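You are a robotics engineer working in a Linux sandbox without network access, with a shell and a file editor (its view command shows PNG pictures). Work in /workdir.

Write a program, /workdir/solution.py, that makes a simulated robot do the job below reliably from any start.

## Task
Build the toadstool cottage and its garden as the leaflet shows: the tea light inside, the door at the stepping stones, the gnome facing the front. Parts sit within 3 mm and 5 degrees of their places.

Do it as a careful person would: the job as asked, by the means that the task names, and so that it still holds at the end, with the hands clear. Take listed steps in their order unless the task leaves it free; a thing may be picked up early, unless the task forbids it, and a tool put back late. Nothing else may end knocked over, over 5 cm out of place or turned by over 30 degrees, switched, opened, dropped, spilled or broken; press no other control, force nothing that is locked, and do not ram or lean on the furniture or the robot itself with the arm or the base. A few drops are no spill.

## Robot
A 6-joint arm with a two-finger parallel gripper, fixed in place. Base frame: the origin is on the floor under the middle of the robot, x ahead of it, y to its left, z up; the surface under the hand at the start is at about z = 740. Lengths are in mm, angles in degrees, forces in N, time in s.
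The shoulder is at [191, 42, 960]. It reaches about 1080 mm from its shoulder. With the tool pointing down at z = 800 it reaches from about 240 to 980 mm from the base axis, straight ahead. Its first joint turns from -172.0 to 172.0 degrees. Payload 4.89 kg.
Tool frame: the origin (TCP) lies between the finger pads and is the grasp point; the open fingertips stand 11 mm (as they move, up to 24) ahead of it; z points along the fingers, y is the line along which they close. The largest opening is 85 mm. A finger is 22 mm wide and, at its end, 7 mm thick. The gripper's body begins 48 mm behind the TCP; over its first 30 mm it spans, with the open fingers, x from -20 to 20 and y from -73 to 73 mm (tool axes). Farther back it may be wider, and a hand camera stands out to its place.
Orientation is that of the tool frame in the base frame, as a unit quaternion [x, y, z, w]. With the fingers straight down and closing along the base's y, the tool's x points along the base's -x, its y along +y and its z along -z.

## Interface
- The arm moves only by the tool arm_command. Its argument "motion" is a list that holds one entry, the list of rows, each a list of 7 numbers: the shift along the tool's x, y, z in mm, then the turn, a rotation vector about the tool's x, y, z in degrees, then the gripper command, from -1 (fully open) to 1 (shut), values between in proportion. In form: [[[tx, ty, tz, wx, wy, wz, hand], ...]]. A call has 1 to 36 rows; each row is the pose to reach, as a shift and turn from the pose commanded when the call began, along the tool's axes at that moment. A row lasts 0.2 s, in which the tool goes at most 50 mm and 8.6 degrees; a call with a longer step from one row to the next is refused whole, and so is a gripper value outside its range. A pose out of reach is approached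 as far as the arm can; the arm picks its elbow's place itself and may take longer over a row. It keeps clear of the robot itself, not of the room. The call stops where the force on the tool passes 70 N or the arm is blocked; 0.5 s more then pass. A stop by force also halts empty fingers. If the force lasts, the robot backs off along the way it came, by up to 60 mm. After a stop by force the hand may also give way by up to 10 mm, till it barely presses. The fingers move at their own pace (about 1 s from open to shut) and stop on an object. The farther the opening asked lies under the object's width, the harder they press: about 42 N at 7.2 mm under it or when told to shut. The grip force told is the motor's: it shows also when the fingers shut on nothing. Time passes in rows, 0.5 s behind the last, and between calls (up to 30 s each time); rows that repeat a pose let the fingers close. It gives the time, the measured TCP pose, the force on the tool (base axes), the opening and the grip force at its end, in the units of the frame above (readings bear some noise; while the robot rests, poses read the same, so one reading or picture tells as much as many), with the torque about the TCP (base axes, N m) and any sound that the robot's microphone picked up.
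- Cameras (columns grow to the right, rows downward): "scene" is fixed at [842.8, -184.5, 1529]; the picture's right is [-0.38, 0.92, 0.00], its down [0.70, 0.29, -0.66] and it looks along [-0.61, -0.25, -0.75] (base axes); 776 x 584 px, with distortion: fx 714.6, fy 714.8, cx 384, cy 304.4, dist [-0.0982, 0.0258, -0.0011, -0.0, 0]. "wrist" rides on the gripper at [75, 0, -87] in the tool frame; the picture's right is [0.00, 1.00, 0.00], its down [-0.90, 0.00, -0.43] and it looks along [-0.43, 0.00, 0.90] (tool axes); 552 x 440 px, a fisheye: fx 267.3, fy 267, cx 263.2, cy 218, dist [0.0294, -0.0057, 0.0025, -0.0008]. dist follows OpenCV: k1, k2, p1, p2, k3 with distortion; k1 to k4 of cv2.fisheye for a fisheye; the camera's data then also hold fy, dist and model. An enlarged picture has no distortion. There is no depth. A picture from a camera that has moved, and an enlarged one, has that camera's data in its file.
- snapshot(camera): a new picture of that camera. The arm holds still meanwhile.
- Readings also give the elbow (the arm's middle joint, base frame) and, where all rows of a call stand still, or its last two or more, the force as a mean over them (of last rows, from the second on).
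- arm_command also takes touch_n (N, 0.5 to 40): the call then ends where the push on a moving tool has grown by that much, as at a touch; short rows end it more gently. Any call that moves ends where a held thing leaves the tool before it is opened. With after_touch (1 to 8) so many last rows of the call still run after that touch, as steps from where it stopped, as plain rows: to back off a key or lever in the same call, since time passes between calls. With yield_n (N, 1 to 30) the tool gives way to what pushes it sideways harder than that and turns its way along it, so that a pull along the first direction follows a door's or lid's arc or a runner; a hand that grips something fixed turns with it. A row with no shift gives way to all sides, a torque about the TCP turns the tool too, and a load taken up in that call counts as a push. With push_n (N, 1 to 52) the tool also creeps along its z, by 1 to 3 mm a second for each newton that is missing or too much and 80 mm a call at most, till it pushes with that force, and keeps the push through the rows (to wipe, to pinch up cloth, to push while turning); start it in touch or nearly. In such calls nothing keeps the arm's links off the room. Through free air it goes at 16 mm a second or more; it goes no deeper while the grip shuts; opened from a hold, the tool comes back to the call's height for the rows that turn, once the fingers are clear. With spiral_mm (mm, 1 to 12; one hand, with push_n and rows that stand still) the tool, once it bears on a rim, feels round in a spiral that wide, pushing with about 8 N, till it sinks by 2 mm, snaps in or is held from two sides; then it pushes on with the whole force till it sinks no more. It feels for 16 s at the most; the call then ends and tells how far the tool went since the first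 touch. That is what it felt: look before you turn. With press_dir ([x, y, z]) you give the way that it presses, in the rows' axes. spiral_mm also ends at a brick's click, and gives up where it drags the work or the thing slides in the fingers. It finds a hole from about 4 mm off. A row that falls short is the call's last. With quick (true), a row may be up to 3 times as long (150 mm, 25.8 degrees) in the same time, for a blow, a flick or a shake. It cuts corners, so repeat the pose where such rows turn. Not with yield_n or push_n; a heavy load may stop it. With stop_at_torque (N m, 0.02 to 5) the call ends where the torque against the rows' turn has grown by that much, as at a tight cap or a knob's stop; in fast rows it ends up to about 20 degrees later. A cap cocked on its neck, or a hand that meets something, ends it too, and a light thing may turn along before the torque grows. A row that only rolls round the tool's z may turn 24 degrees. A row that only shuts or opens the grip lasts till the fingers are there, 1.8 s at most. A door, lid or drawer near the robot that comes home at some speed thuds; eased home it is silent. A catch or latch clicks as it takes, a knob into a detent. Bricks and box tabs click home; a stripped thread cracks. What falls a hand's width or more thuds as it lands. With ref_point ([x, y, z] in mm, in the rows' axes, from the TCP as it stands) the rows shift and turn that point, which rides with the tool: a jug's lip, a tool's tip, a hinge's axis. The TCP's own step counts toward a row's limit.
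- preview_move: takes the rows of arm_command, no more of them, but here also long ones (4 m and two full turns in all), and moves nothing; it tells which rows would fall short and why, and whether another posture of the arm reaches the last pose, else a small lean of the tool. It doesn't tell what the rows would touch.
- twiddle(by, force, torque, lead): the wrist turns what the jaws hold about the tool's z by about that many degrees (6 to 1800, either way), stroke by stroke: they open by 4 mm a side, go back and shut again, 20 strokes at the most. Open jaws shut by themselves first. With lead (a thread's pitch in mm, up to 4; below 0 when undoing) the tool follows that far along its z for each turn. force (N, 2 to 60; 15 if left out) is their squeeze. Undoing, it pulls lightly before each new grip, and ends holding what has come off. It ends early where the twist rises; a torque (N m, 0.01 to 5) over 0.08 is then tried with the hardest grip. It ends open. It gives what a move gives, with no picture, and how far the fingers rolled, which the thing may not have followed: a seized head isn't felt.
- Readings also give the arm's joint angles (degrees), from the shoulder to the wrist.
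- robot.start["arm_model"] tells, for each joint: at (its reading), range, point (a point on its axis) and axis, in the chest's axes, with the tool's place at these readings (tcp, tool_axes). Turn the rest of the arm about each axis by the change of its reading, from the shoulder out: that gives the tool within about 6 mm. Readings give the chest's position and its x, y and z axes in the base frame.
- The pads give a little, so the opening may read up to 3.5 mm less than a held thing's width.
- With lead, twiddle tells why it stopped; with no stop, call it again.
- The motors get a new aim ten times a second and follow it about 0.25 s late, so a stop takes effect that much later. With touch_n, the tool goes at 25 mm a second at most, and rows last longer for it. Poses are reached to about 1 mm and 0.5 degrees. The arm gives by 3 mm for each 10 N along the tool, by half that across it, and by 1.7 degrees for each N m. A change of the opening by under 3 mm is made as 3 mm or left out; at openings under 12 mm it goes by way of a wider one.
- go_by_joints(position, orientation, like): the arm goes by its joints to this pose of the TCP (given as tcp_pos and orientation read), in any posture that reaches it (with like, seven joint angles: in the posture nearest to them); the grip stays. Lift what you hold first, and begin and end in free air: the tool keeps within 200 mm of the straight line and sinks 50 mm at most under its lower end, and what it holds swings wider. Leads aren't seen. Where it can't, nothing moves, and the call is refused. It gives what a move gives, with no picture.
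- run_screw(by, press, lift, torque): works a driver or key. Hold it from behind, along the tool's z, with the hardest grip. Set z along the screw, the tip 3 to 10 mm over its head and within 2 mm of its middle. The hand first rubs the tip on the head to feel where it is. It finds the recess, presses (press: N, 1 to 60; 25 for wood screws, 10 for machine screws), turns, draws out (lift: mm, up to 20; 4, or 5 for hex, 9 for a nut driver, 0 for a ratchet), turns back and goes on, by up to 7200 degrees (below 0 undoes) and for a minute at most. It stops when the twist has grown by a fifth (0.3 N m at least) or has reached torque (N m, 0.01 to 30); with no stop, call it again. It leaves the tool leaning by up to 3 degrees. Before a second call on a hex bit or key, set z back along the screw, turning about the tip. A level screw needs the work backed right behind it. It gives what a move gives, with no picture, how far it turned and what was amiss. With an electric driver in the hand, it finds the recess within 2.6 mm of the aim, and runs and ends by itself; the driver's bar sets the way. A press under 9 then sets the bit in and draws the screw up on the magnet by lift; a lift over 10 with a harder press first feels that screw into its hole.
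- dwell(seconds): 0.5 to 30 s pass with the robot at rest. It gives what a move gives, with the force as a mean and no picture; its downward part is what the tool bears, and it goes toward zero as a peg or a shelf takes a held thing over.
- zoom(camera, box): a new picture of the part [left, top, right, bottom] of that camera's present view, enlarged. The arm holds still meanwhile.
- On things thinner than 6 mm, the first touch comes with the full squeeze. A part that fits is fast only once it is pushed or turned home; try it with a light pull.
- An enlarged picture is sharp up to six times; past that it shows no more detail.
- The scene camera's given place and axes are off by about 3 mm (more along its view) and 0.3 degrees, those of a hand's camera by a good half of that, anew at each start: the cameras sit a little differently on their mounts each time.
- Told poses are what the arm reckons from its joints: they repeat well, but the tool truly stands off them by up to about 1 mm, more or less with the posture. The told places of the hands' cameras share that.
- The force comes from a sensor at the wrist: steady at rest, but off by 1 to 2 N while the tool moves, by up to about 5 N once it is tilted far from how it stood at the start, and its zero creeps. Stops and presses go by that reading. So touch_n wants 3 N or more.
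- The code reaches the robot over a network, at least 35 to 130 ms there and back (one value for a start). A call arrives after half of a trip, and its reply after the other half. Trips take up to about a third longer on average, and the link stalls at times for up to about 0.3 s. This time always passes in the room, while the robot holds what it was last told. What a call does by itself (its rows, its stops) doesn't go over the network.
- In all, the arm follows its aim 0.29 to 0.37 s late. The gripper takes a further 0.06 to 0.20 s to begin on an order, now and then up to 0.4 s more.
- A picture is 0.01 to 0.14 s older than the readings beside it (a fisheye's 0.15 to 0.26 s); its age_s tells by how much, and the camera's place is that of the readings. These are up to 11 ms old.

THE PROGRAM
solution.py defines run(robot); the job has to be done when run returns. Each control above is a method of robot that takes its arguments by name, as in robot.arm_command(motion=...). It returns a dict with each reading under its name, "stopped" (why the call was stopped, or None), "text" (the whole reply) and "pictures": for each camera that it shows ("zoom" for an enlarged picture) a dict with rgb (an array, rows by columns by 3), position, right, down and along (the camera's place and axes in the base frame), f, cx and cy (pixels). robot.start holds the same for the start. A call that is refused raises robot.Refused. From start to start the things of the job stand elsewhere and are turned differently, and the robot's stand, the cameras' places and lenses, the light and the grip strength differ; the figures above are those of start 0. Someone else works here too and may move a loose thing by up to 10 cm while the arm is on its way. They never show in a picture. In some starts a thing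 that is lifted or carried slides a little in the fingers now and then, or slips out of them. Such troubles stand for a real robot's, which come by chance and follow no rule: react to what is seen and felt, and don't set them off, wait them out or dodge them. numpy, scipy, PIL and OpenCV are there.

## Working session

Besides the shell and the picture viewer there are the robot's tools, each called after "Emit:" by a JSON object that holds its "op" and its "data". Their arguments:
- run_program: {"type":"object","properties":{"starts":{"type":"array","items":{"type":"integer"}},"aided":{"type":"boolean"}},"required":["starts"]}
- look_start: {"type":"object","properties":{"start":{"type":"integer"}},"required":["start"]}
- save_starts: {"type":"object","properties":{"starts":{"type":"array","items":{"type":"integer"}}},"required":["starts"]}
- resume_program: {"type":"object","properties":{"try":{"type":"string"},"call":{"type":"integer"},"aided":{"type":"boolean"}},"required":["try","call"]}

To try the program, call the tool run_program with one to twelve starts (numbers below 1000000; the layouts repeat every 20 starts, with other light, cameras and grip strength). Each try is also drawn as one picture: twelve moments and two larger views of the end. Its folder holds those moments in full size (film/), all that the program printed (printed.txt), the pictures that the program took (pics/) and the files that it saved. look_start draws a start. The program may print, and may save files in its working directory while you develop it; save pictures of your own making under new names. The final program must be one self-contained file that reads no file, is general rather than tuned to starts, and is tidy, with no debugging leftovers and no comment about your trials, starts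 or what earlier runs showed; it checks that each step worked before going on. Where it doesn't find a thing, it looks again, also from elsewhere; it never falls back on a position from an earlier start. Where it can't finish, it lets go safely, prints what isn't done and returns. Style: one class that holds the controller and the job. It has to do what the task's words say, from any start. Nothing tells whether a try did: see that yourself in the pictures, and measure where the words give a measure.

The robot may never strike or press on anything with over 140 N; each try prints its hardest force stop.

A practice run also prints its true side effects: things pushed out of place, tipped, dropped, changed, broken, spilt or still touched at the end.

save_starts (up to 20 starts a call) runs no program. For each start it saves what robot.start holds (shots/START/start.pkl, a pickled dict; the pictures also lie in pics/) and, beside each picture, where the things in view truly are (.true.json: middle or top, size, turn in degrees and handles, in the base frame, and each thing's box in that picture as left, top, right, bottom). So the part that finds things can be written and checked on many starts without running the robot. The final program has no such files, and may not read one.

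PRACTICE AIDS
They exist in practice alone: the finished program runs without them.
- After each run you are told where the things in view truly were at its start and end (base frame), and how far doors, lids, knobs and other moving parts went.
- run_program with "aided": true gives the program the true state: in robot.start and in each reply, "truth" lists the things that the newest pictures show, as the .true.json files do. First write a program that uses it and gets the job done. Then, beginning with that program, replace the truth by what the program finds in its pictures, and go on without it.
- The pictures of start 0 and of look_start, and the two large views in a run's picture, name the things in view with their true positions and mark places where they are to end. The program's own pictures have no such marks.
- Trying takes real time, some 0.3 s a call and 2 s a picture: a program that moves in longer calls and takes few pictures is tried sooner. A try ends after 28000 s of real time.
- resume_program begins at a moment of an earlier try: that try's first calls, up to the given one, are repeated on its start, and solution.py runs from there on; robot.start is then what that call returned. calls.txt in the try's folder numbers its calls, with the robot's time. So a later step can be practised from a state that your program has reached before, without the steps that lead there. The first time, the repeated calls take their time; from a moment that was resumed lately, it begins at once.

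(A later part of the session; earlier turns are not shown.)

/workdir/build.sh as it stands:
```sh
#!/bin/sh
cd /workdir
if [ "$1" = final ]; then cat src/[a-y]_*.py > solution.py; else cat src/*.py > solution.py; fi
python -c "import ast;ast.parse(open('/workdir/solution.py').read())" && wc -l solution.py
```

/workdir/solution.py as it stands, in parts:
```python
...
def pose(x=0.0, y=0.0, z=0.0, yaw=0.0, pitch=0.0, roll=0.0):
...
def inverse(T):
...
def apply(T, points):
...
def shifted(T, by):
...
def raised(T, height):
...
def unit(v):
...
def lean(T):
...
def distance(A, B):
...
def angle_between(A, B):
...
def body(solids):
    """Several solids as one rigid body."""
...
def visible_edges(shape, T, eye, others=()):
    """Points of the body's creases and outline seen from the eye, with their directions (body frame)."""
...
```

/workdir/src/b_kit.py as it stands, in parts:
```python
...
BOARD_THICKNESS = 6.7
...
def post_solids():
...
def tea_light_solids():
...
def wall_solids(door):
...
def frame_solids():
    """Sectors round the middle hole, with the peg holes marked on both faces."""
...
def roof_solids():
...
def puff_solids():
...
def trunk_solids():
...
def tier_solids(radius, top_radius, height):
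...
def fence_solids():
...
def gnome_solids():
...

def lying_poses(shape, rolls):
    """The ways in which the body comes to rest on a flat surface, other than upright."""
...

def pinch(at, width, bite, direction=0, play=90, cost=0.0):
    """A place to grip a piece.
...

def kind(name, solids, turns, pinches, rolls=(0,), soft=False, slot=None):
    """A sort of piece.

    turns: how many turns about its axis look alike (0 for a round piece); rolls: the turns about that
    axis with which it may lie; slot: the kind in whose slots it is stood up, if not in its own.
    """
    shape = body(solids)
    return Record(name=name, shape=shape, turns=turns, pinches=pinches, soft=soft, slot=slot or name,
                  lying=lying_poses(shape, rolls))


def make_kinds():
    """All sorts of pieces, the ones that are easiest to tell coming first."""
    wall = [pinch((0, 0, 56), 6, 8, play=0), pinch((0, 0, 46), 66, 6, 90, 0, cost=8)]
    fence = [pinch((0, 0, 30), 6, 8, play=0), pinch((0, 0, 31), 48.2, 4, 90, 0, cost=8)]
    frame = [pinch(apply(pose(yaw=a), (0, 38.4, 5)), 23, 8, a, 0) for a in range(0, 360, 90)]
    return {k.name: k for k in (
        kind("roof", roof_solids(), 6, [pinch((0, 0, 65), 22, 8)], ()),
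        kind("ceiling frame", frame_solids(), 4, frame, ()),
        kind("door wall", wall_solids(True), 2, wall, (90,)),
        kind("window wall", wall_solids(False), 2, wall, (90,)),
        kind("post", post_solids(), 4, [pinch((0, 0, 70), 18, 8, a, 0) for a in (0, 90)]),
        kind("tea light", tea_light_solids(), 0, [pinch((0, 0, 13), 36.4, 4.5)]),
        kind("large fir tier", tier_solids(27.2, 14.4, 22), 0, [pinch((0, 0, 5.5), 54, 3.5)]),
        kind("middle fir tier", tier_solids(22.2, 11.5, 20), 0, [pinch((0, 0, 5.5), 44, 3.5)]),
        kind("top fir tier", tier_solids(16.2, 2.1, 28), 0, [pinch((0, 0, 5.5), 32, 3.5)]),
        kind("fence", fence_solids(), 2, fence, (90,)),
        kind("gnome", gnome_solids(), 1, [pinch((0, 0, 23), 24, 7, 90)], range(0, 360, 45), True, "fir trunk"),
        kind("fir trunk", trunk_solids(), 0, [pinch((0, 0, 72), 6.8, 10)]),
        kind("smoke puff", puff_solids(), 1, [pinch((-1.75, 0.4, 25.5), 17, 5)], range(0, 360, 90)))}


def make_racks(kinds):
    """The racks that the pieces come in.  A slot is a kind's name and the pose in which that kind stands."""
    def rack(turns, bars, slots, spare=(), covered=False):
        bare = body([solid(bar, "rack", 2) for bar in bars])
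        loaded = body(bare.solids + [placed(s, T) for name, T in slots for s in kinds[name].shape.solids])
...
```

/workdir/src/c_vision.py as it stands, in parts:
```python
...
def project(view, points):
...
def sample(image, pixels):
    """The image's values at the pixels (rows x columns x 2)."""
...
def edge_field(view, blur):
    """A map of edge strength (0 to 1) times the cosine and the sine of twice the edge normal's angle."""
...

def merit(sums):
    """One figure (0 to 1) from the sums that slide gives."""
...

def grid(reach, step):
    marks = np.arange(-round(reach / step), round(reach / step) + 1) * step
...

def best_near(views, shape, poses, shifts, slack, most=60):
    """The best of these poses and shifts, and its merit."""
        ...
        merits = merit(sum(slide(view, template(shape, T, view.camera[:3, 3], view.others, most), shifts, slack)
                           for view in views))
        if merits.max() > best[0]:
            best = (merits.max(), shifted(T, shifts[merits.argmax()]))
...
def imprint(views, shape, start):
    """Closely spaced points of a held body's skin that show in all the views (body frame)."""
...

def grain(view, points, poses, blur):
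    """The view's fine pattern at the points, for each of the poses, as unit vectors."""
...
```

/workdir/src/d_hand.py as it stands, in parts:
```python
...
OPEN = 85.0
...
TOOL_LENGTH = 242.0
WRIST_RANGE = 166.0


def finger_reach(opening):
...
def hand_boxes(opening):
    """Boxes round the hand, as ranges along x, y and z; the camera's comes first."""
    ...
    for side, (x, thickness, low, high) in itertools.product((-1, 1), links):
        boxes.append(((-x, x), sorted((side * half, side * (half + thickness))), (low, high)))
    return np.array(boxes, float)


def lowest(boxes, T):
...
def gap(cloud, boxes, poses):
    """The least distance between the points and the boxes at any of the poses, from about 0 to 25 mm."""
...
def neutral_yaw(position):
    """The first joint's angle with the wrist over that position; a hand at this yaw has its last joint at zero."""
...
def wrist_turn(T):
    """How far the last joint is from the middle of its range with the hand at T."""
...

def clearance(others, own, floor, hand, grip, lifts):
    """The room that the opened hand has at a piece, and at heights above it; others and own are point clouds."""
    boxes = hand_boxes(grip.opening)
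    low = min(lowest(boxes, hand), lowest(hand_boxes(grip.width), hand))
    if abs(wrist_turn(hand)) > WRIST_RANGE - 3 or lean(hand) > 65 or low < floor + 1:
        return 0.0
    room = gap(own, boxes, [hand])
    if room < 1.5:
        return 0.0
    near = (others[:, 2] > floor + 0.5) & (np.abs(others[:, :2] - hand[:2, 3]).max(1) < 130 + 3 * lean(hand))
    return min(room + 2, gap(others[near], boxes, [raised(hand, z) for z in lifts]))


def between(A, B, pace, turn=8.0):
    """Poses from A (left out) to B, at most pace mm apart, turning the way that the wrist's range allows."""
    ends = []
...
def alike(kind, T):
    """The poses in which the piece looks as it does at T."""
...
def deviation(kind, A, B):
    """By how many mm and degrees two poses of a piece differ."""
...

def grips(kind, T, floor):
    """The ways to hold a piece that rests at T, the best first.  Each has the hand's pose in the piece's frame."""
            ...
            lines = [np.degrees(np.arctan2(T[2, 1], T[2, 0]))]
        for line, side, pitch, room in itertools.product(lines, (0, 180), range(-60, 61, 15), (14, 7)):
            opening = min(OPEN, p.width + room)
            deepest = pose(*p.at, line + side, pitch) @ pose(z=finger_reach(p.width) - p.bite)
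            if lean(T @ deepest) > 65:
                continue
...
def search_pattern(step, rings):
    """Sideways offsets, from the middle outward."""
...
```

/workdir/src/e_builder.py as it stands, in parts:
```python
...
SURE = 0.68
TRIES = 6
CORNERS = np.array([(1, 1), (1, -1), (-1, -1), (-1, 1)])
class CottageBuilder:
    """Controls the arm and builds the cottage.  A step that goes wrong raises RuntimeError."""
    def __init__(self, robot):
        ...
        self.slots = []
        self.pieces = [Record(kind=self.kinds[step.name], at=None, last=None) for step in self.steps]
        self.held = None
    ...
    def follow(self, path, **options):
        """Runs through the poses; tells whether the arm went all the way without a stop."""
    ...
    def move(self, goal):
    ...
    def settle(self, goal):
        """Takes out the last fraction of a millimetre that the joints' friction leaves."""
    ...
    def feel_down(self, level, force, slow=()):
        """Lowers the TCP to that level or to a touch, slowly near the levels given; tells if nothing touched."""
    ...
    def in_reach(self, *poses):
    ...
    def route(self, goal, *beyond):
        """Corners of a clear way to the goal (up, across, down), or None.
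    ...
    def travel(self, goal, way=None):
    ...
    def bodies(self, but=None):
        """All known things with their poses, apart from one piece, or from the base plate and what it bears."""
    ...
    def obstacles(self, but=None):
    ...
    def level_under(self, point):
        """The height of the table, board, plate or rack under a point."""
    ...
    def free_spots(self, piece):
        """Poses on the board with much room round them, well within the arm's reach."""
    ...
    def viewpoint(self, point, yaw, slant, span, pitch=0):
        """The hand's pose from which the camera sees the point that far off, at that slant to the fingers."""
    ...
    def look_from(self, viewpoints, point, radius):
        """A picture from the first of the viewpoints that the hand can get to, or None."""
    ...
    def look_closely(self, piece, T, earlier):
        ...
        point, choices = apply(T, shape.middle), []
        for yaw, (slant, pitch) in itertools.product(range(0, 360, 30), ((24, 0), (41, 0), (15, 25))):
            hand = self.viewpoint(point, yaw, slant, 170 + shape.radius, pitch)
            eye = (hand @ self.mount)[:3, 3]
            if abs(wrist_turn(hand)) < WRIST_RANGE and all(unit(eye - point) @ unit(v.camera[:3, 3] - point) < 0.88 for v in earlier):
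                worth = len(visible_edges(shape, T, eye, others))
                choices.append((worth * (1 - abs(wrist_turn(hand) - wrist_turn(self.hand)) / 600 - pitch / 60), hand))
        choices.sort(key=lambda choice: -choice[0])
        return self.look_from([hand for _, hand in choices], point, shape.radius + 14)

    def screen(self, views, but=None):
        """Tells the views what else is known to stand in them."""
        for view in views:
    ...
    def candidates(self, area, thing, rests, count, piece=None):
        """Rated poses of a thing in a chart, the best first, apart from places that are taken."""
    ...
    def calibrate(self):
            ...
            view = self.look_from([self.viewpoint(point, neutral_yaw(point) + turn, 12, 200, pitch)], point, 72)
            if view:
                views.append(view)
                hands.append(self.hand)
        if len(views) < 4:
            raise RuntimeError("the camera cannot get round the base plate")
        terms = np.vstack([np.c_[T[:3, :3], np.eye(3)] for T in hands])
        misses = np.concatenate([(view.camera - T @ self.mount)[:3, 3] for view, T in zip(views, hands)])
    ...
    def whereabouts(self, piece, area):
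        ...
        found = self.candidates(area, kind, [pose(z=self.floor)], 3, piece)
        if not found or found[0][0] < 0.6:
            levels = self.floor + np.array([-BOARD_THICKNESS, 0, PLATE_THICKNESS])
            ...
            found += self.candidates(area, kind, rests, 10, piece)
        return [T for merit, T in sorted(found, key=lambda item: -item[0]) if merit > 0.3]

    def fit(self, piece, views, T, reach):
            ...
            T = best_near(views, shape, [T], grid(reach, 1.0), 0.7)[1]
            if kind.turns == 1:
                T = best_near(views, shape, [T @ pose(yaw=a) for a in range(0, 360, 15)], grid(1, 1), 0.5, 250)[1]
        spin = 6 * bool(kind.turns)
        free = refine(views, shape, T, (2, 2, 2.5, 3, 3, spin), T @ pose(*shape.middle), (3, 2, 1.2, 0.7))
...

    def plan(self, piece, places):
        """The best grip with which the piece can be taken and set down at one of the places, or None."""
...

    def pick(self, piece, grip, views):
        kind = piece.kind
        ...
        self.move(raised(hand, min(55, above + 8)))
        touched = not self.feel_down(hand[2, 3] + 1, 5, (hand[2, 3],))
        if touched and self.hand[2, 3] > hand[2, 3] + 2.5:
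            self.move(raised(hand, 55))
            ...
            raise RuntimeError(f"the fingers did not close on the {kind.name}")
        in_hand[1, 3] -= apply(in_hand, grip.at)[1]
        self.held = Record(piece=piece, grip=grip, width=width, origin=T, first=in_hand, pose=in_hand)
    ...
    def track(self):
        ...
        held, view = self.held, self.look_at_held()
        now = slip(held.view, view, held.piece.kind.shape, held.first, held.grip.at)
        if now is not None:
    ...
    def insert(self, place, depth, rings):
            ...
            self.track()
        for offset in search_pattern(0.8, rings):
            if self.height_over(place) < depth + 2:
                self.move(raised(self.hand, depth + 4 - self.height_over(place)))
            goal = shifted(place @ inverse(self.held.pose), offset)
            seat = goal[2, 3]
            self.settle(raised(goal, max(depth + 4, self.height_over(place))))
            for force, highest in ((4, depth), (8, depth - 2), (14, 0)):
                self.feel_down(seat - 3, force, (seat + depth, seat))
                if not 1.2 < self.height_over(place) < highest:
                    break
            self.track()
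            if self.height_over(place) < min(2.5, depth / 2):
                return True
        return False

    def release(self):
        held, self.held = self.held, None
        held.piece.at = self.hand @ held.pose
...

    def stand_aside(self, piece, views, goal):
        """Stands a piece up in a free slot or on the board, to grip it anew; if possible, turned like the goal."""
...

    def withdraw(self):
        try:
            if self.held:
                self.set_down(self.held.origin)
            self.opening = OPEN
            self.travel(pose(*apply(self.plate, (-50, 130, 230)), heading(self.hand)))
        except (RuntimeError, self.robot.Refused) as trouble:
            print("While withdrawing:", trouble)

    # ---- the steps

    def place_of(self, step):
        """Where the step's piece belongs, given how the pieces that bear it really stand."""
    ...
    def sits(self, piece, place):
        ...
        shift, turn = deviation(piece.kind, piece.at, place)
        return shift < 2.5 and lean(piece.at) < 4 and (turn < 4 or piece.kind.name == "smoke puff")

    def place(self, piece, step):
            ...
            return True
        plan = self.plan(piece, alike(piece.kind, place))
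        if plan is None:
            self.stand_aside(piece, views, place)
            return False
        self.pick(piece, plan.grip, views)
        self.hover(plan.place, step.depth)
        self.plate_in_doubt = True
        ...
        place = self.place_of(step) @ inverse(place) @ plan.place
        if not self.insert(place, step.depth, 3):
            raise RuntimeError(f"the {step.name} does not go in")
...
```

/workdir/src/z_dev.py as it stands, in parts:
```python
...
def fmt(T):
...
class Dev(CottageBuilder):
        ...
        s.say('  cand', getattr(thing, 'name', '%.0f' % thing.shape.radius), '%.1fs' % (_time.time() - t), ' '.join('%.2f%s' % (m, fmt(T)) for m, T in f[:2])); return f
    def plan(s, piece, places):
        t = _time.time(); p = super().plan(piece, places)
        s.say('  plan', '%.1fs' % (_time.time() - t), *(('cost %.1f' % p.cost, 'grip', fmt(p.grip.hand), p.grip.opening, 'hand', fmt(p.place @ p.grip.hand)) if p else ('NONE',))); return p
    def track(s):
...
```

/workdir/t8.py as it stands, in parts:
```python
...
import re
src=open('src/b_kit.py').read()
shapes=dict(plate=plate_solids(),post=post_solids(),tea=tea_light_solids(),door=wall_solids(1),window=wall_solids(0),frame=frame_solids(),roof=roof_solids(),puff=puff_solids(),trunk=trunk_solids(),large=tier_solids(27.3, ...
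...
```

```bash
cd /workdir && cp -r src /tmp/src_020 && python3 - <<'E'
def edit(p, pairs):
    s=open(p).read()
    for a,b in pairs:
        if isinstance(a,tuple):
            i=s.index(a[0]); j=s.index(a[1],i) if a[1] else len(s); s=s[:i]+b+s[j:]
        else:
            assert a in s,(p,a); s=s.replace(a,b)
    open(p,'w').write(s)
open('ed.py','w').write('''def edit(p, pairs):
    p='/workdir/src/'+p if '/' not in p else p
    s=open(p).read()
    for a,b in pairs:
        if isinstance(a,tuple):
            i=s.index(a[0]); j=s.index(a[1],i) if a[1] else len(s); s=s[:i]+b+s[j:]
        else:
            assert a in s,(p,a); s=s.replace(a,b)
    open(p,'w').write(s)
''')
edit('src/c_vision.py',[
(('def merit(sums)','def grid('),'''def merit(sums, stress=1):
    """One figure (0 to 1) from the sums that slide gives; the stress makes the colours count more."""
    return np.sqrt(np.maximum(sums[0], 0) / np.maximum(sums[1], 0.5) * (sums[2] / np.maximum(sums[3], 0.5)) ** stress)


'''),
('def best_near(views, shape, poses, shifts, slack, most=60):','def best_near(views, shape, poses, shifts, slack, most=60, stress=1):'),
('''                           for view in views))
        if merits''','''                           for view in views), stress)
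        if merits'''),
(('def grain(',None),'''def grain(view, points, poses):
    """The view's fine pattern at the points, for each of the poses, as unit vectors."""
    field = sample(edge_field(view, 1.4), project(view, np.array([apply(T, points) for T in poses])))
    return unit((field - field.mean(1, keepdims=True)).reshape(len(poses), -1))


def slip(before, after, shape, start):
    """Where a held body sits in the hand in a later view, having slid up or down; None if that doesn't show."""
    points = imprint([before, after], shape, start)
    if len(points) < 300:
        return None
    upward = after.hand[2, :3] * (1, 0, 1)
    options = [shifted(start, height * upward) for height in np.arange(-14, 10, 0.2)]
    scores = grain(after, points, [after.hand @ T for T in options]) @ grain(before, points, [before.hand @ start])[0]
    return options[scores.argmax()] if scores.max() > 0.3 else None
'''),
])
edit('src/d_hand.py',[
('''        boxes.append(((-x, x), sorted((side * half, side * (half + thickness))), (low, high)))
    return''','''        boxes.append(((-x, x), sorted((side * half, side * (half + thickness))), (low, high)))
    if half > 14:
        boxes += [((-19, 19), sorted((side * (0.75 * half + 3), side * half)), (28, 48)) for side in (-1, 1)]
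    return'''),
(('def clearance(','def between('),'''def clearance(others, own, floor, hand, grip, lifts):
    """The room that the hand has at a piece and at heights above it; others and own are point clouds."""
    opened = hand_boxes(grip.opening)
    swept = np.vstack([opened, hand_boxes(grip.width)[4:]])
    if lean(hand) > STEEPEST or abs(wrist_turn(hand)) > WRIST_RANGE - 3 or lowest(swept, hand) < floor + 1:
        return 0.0
    poses = [raised(hand, z) for z in lifts]
    room = gap(own, opened, poses)
    if room < 1.5:
        return 0.0
    near = (others[:, 2] > floor + 0.5) & (np.abs(others[:, :2] - hand[:2, 3]).max(1) < 130 + 3 * lean(hand))
    return min(room + 2, gap(others[near], swept, poses))


'''),
('WRIST_RANGE = 166.0\n','WRIST_RANGE = 166.0\nSTEEPEST = 65.0\n'),
('range(-60, 61, 15), (14, 7)','range(-180, 180, 15), (14, 7)'),
('if lean(T @ deepest) > 65:','if lean(T @ deepest) > STEEPEST:'),
('''def grips(kind''','''def nearest_rest(kind, T):
    """Of the ways in which the piece can lie, the one into which the least tilt takes it from T."""
    return max((U for rest in kind.lying for U in alike(kind, rest)), key=lambda U: U[2, :3] @ T[2, :3])


def grips(kind'''),
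])
edit('src/b_kit.py',[
(('def lying_poses','def pinch('),'''def tipped(shape, roll, pitch):
    """The body turned about its axis and tipped, with its middle over the origin and its lowest point at z = 0."""
    T = pose(pitch=pitch) @ pose(yaw=roll) @ pose(*-shape.middle)
    return raised(T, -apply(T, shape.cloud)[:, 2].min())


def lying_poses(shape, rolls):
    """The ways in which the body comes to rest on a flat surface, other than upright."""
    centre = shape.skin[:, :3].mean(0)
    rests = []
    for roll in rolls:
        poses = [tipped(shape, roll, pitch) for pitch in range(40, 184, 2)]
        heights = np.array([apply(T, centre)[2] for T in poses])
        for k in range(1, len(poses) - 1):
            if heights[k] == heights[max(0, k - 5):k + 6].min() and (k < 65 or roll == rolls[0]):
                rests.append(poses[k])
    return rests


'''),
(('def kind(','def make_racks'),'''def kind(name, solids, turns, pinches, rolls=(0,), soft=False, slot=None):
    """A sort of piece.

    turns: how many turns about its axis look alike (0 for a round piece); rolls: the turns about that
    axis with which it may lie; slot: the kind in whose slots it is stood up, if it is too slim to stand alone.
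    """
    shape = body(solids)
    leaning = [tipped(shape, roll, pitch) for roll in rolls[::2] for pitch in range(14, 170, 14)]
    return Record(name=name, shape=shape, turns=turns, pinches=pinches, soft=soft, slot=slot,
                  lying=lying_poses(shape, rolls), leaning=leaning)


def make_kinds():
    """All sorts of pieces, the ones that are easiest to tell coming first."""
    post = [pinch((0, 0, z), 18, 10, a, 0, cost) for a in (0, 90) for z, cost in ((56, 0), (72, 2), (36, 3))]
    wall = [pinch((0, 0, 50), 6, 10, play=0), *(pinch((0, 0, z), 66, 6, 90, 0, 8) for z in (44, 26))]
    frame = [pinch(apply(pose(yaw=a), (0, 38.4, 5)), 23, 8, a, 0) for a in range(0, 360, 90)]
    trunk = [pinch((0, 0, 26), 11.8, 8), pinch((0, 0, 60), 6.8, 10, cost=4)]
    fence = [pinch((0, 0, 30), 6, 8, play=0), pinch((0, 0, 31), 48.2, 4, 90, 0, 8)]
    return {k.name: k for k in (
        kind("roof", roof_solids(), 6, [pinch((0, 0, 65), 22, 8)]),
        kind("ceiling frame", frame_solids(), 4, frame),
        kind("door wall", wall_solids(True), 2, wall, (90,), slot="door wall"),
        kind("window wall", wall_solids(False), 2, wall, (90,), slot="window wall"),
        kind("post", post_solids(), 4, post, slot="post"),
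        kind("tea light", tea_light_solids(), 0, [pinch((0, 0, 13), 36.4, 4.5)]),
        kind("large fir tier", tier_solids(27.2, 14.4, 22), 0, [pinch((0, 0, 5.5), 54, 3.5)]),
        kind("middle fir tier", tier_solids(22.2, 11.5, 20), 0, [pinch((0, 0, 5.5), 44, 3.5)]),
        kind("top fir tier", tier_solids(16.2, 2.1, 28), 0, [pinch((0, 0, 5.5), 32, 3.5)]),
        kind("fence", fence_solids(), 2, fence, (90,), slot="fence"),
        kind("gnome", gnome_solids(), 1, [pinch((0, 0, 23), 24, 7, 90)], range(0, 360, 45), True, "fir trunk"),
        kind("fir trunk", trunk_solids(), 0, trunk, slot="fir trunk"),
        kind("smoke puff", puff_solids(), 1, [pinch((-1.75, 0.4, 25.5), 17, 5)], range(0, 360, 90), slot="smoke puff"))}


'''),
])
edit('src/e_builder.py',[
('TRIES = 6','TRIES = 8'),
('at=None, last=None) for','at=None, last=None, missed=[]) for'),
(('        for yaw, (slant, pitch) in itertools','    def screen('),'''        for yaw, (slant, pitch) in itertools.product(range(0, 360, 30), ((24, 0), (41, 0), (15, 25))):
            hand = self.viewpoint(point, yaw, slant, 170 + shape.radius, pitch)
            eye = (hand @ self.mount)[:3, 3]
            ease = 1 - abs(wrist_turn(hand) - wrist_turn(self.hand)) / 600 - pitch / 60
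            fresh = all(unit(eye - point) @ unit(view.camera[:3, 3] - point) < 0.88 for view in earlier)
            choices.append(Record(hand=hand, shown=len(visible_edges(shape, T, eye, others)), ease=ease * fresh))
        least = 0.35 * max(choice.shown for choice in choices) * bool(earlier)
        choices.sort(key=lambda choice: -choice.shown * choice.ease)
        return self.look_from([c.hand for c in choices if c.ease and c.shown > least], point, shape.radius + 14)

'''),
(('        if not found or found[0][0] < 0.6:','        return [T for merit'),'''        for rests, levels in (([np.eye(4), *kind.lying], (-BOARD_THICKNESS, 0, 15)), (kind.leaning, (0, 15))):
            if max((merit for merit, _ in found), default=0) < 0.6:
                rests = [raised(T, self.floor + level) for T in rests for level in levels]
                found += self.candidates(area, kind, rests, 10, piece)
'''),
('''            if kind.turns == 1:
                T = best_near(views, shape, [T @ pose(yaw=a) for a in range(0, 360, 15)], grid(1, 1), 0.5, 250)[1]
''','''            if kind.turns == 1 or kind.turns and lean(T) > 10:
                turned = [T @ pose(yaw=a) for a in range(0, 360 // kind.turns, 15)]
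                T = best_near(views, shape, turned, grid(1, 1), 0.5, 250, 5 if kind.turns == 1 else 1)[1]
'''),
('''            if view:
                views.append(view)
                T, merit = self.fit(piece, views, T, reach if len(views) == 1 else min(reach, 3))
                if merit < 0.15:
                    break
''','''            if view is None:
                break
            views.append(view)
            T, merit = self.fit(piece, views, T, reach if len(views) == 1 else min(reach, 3))
            if merit < 0.15:
                break
'''),
(('    def plan(','    def pick('),'''    def plan(self, piece, start, places):
        """The best grip with which the piece can be taken at the start and set down at one of the places, or None."""
        kind, others = piece.kind, self.obstacles(piece)
        floors = {id(T): self.level_under(apply(T, kind.shape.middle)) for T in (start, *places)}
        known = {}

        def room(hand, T, grip, lifts):
            key = (grip.opening, *(hand[:3].round(2).ravel() + 0.0))
            if key not in known:
                known[key] = clearance(others, apply(T, kind.shape.cloud), floors[id(T)], hand, grip, lifts)
            return known[key]

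        plans = []
        for grip in grips(kind, start, floors[id(start)]):
            if len(plans) > 5 and grip.cost > sorted(plan.cost for plan in plans)[5]:
                break
            hand = start @ grip.hand
            ends = [T for T in places if lean(T @ grip.hand) <= STEEPEST]
            first = room(hand, start, grip, (0, 20, 45)) if ends else 0
            if first < 1.5:
                continue
            cost = grip.cost + 0.7 * max(0, 6 - first) + abs(wrist_turn(hand)) / 200 + lean(hand) / 40
            cost += 6 * sum(distance(hand, T) < 10 and angle_between(hand, T) < 20 for T in piece.missed)
            swings = [abs(wrist_turn(T @ grip.hand) - wrist_turn(hand)) for T in ends]
            for swing, T in sorted(zip(swings, ends), key=lambda item: item[0]):
                second = room(T @ grip.hand, T, grip, (0, 20, 45, 80))
                if second > 1.5:
                    plans.append(Record(cost=cost + 0.7 * max(0, 6 - second) + swing / 200, grip=grip, place=T))
                if second > 6:
                    break
        for plan in sorted(plans, key=lambda plan: plan.cost)[:40]:
            hand, end = start @ plan.grip.hand, plan.place @ plan.grip.hand
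            if self.in_reach(self.hand, raised(end, 90), end, raised(end, 90)) and self.route(raised(hand, 55), hand):
                return plan
        return None

'''),
('''        touched = not self.feel_down(hand[2, 3] + 1, 5, (hand[2, 3],))
''','''        piece.missed.append(hand)
        touched = not self.feel_down(hand[2, 3] + 1, 5, (hand[2, 3],))
'''),
('''        in_hand[1, 3] -= apply''','''        piece.missed.pop()
        in_hand[1, 3] -= apply'''),
('held.piece.kind.shape, held.first, held.grip.at)','held.piece.kind.shape, held.first)'),
(('        for offset in search_pattern(0.8','    def release('),'''        for offset in search_pattern(0.8, rings):
            goal = shifted(place @ inverse(self.held.pose), offset)
            seat = goal[2, 3]
            self.settle(raised(goal, max(depth + 4, self.hand[2, 3] - seat)))
            for force, highest in ((4, depth), (8, depth - 2), (14, 0)):
                self.feel_down(seat - 3, force, (seat + depth, seat))
                if not 1.2 < self.height_over(place) < highest:
                    break
            felt = self.height_over(place)
            if felt > 1.2:
                self.track()
            if self.height_over(place) < min(2.5, depth / 2):
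                return True
            self.move(raised(self.hand, max(2, depth + 4 - min(felt, self.height_over(place)))))
        return False

'''),
(('    def stand_aside(','    def withdraw('),'''    def detour(self, piece, goals):
        """A plan that takes the piece to where it can be gripped anew, or None.

        It is stood up if possible, turned much like a goal; else it is laid down where there is room.
        """
        kind, others, spots = piece.kind, self.bodies(piece), self.free_spots(piece)
        slots = [T for name, T in self.slots if name == kind.slot and all(distance(T, U) > 8 for _, U in others)]
        yaws = range(0, 360, 360 // kind.turns if kind.slot and kind.turns > 1 else 30)
        stands = [T @ pose(yaw=yaw) for T in (slots if kind.slot else spots) for yaw in yaws]
        stands = [T for T in stands if max(deviation(kind, T, piece.at)) > 20]
        for least, most in ((0, 35), (35, 95), (95, 181)):
            plan = self.plan(piece, piece.at, [T for T in stands if least <= deviation(kind, T, goals[0])[1] < most])
            if plan:
                return plan
        rest = nearest_rest(kind, piece.at)
        for spot, yaw in itertools.product(spots, range(0, 360, 45)):
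            place = spot @ pose(yaw=yaw) @ rest
            if self.plan(piece, place, [*goals, *stands]):
                plan = self.plan(piece, piece.at, [place])
                if plan:
                    return plan
        return None

'''),
(('    def withdraw(','    # ---- the steps'),'''    def withdraw(self):
        """Lets go of what is held and takes the hand well away from the work."""
        try:
            if self.held:
                self.set_down(self.held.origin)
            self.opening = OPEN
            point = self.hand[:3, 3] if self.plate is None else apply(self.plate, (-50, 130, 230))
            self.travel(pose(*point, neutral_yaw(point)))
        except (RuntimeError, self.robot.Refused) as trouble:
            print("While withdrawing:", trouble)

'''),
('''        plan = self.plan(piece, alike(piece.kind, place))
        if plan is None:
            self.stand_aside(piece, views, place)
            return False
        self.pick(piece, plan.grip, views)
''','''        goals = alike(piece.kind, place)
        direct = self.plan(piece, piece.at, goals)
        plan = direct or self.detour(piece, goals)
        if plan is None:
            raise RuntimeError(f"there is no room to grip the {step.name}")
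        self.pick(piece, plan.grip, views)
        if not direct:
            self.set_down(plan.place)
            return False
'''),
('step.depth, 3):','step.depth, 2):'),
('(turn < 4 or','(turn < 3.2 or'),
])
edit('src/z_dev.py',[
('''    def plan(s, piece, places):
        t = _time.time(); p = super().plan(piece, places)
        s.say('  plan',''','''    def plan(s, piece, start, places):
        t = _time.time(); p = super().plan(piece, start, places)
        if p or start is piece.at and len(places) > 1: s.say('  plan', '' if start is piece.at else 'ahead','''),
])
E
cat > x_drop.py <<'E'
DROP=('post','tea light','window wall','door wall','ceiling frame','roof','smoke puff','fir trunk','large fir tier','middle fir tier','top fir tier','fence','gnome')
CHANCE=0.6
_hover=Dev.hover; _carry=Dev.carry_out
def hover(s,place,depth):
    if getattr(s,'armed',0):
        s.armed=0; r=s.rng
        way=s.route(raised(place@inverse(s.held.pose),depth+28))
        if way:
            if r.random()<0.65: s.move(raised(s.hand,r.uniform(0.05,1)*(way[0][2,3]-s.hand[2,3])))
            else:
                s.move(way[0]); P=between(s.hand,way[1],10); s.move(P[r.integers(len(P))])
            s.say('DROP',s.held.piece.kind.name,fmt(s.hand@s.held.pose))
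            s.opening=s.held.grip.width+4; CottageBuilder.follow(s,[s.hand]*4); s.opening=0.0; s.follow([s.hand]*3); s.follow([s.hand]*3)
    _hover(s,place,depth)
def carry_out(s,step):
    if not hasattr(s,'rng'): s.rng=np.random.default_rng(int(abs(s.mount_error[0,3])*1e4))
    if any(h.piece is None for h in step.hosts): return
    s.armed=step.name in DROP and s.rng.random()<CHANCE
    try: _carry(s,step)
    except RuntimeError as e:
        print('GAVE UP',step.name)
        if s.held: s.set_down(s.held.origin)
        p=s.current; s.pieces=[q for q in s.pieces if q is not p]
        if p.at is not None: s.ghosts=getattr(s,'ghosts',[])+[apply(p.at,p.kind.shape.cloud)]
def place(s,piece,step): s.current=piece; return CottageBuilder.place(s,piece,step)
Dev.hover=hover; Dev.carry_out=carry_out; Dev.place=place
E
./build.sh && cat x_drop.py >> solution.py && python3 -c "
exec(open('solution.py').read())
for n,k in make_kinds().items(): print(n,[round(lean(T)) for T in k.lying],len(k.leaning))
"
```

```text
1797 solution.py
roof [140, 180] 12
ceiling frame [90, 180] 12
door wall [90] 12
window wall [90, 180] 12
post [90] 12
tea light [90, 136] 12
large fir tier [180] 12
middle fir tier [180] 12
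top fir tier [126] 12
fence [90] 12
gnome [96, 96, 96, 96, 96, 90, 82, 90] 48
fir trunk [92] 12
smoke puff [78, 78, 72, 76] 24
```

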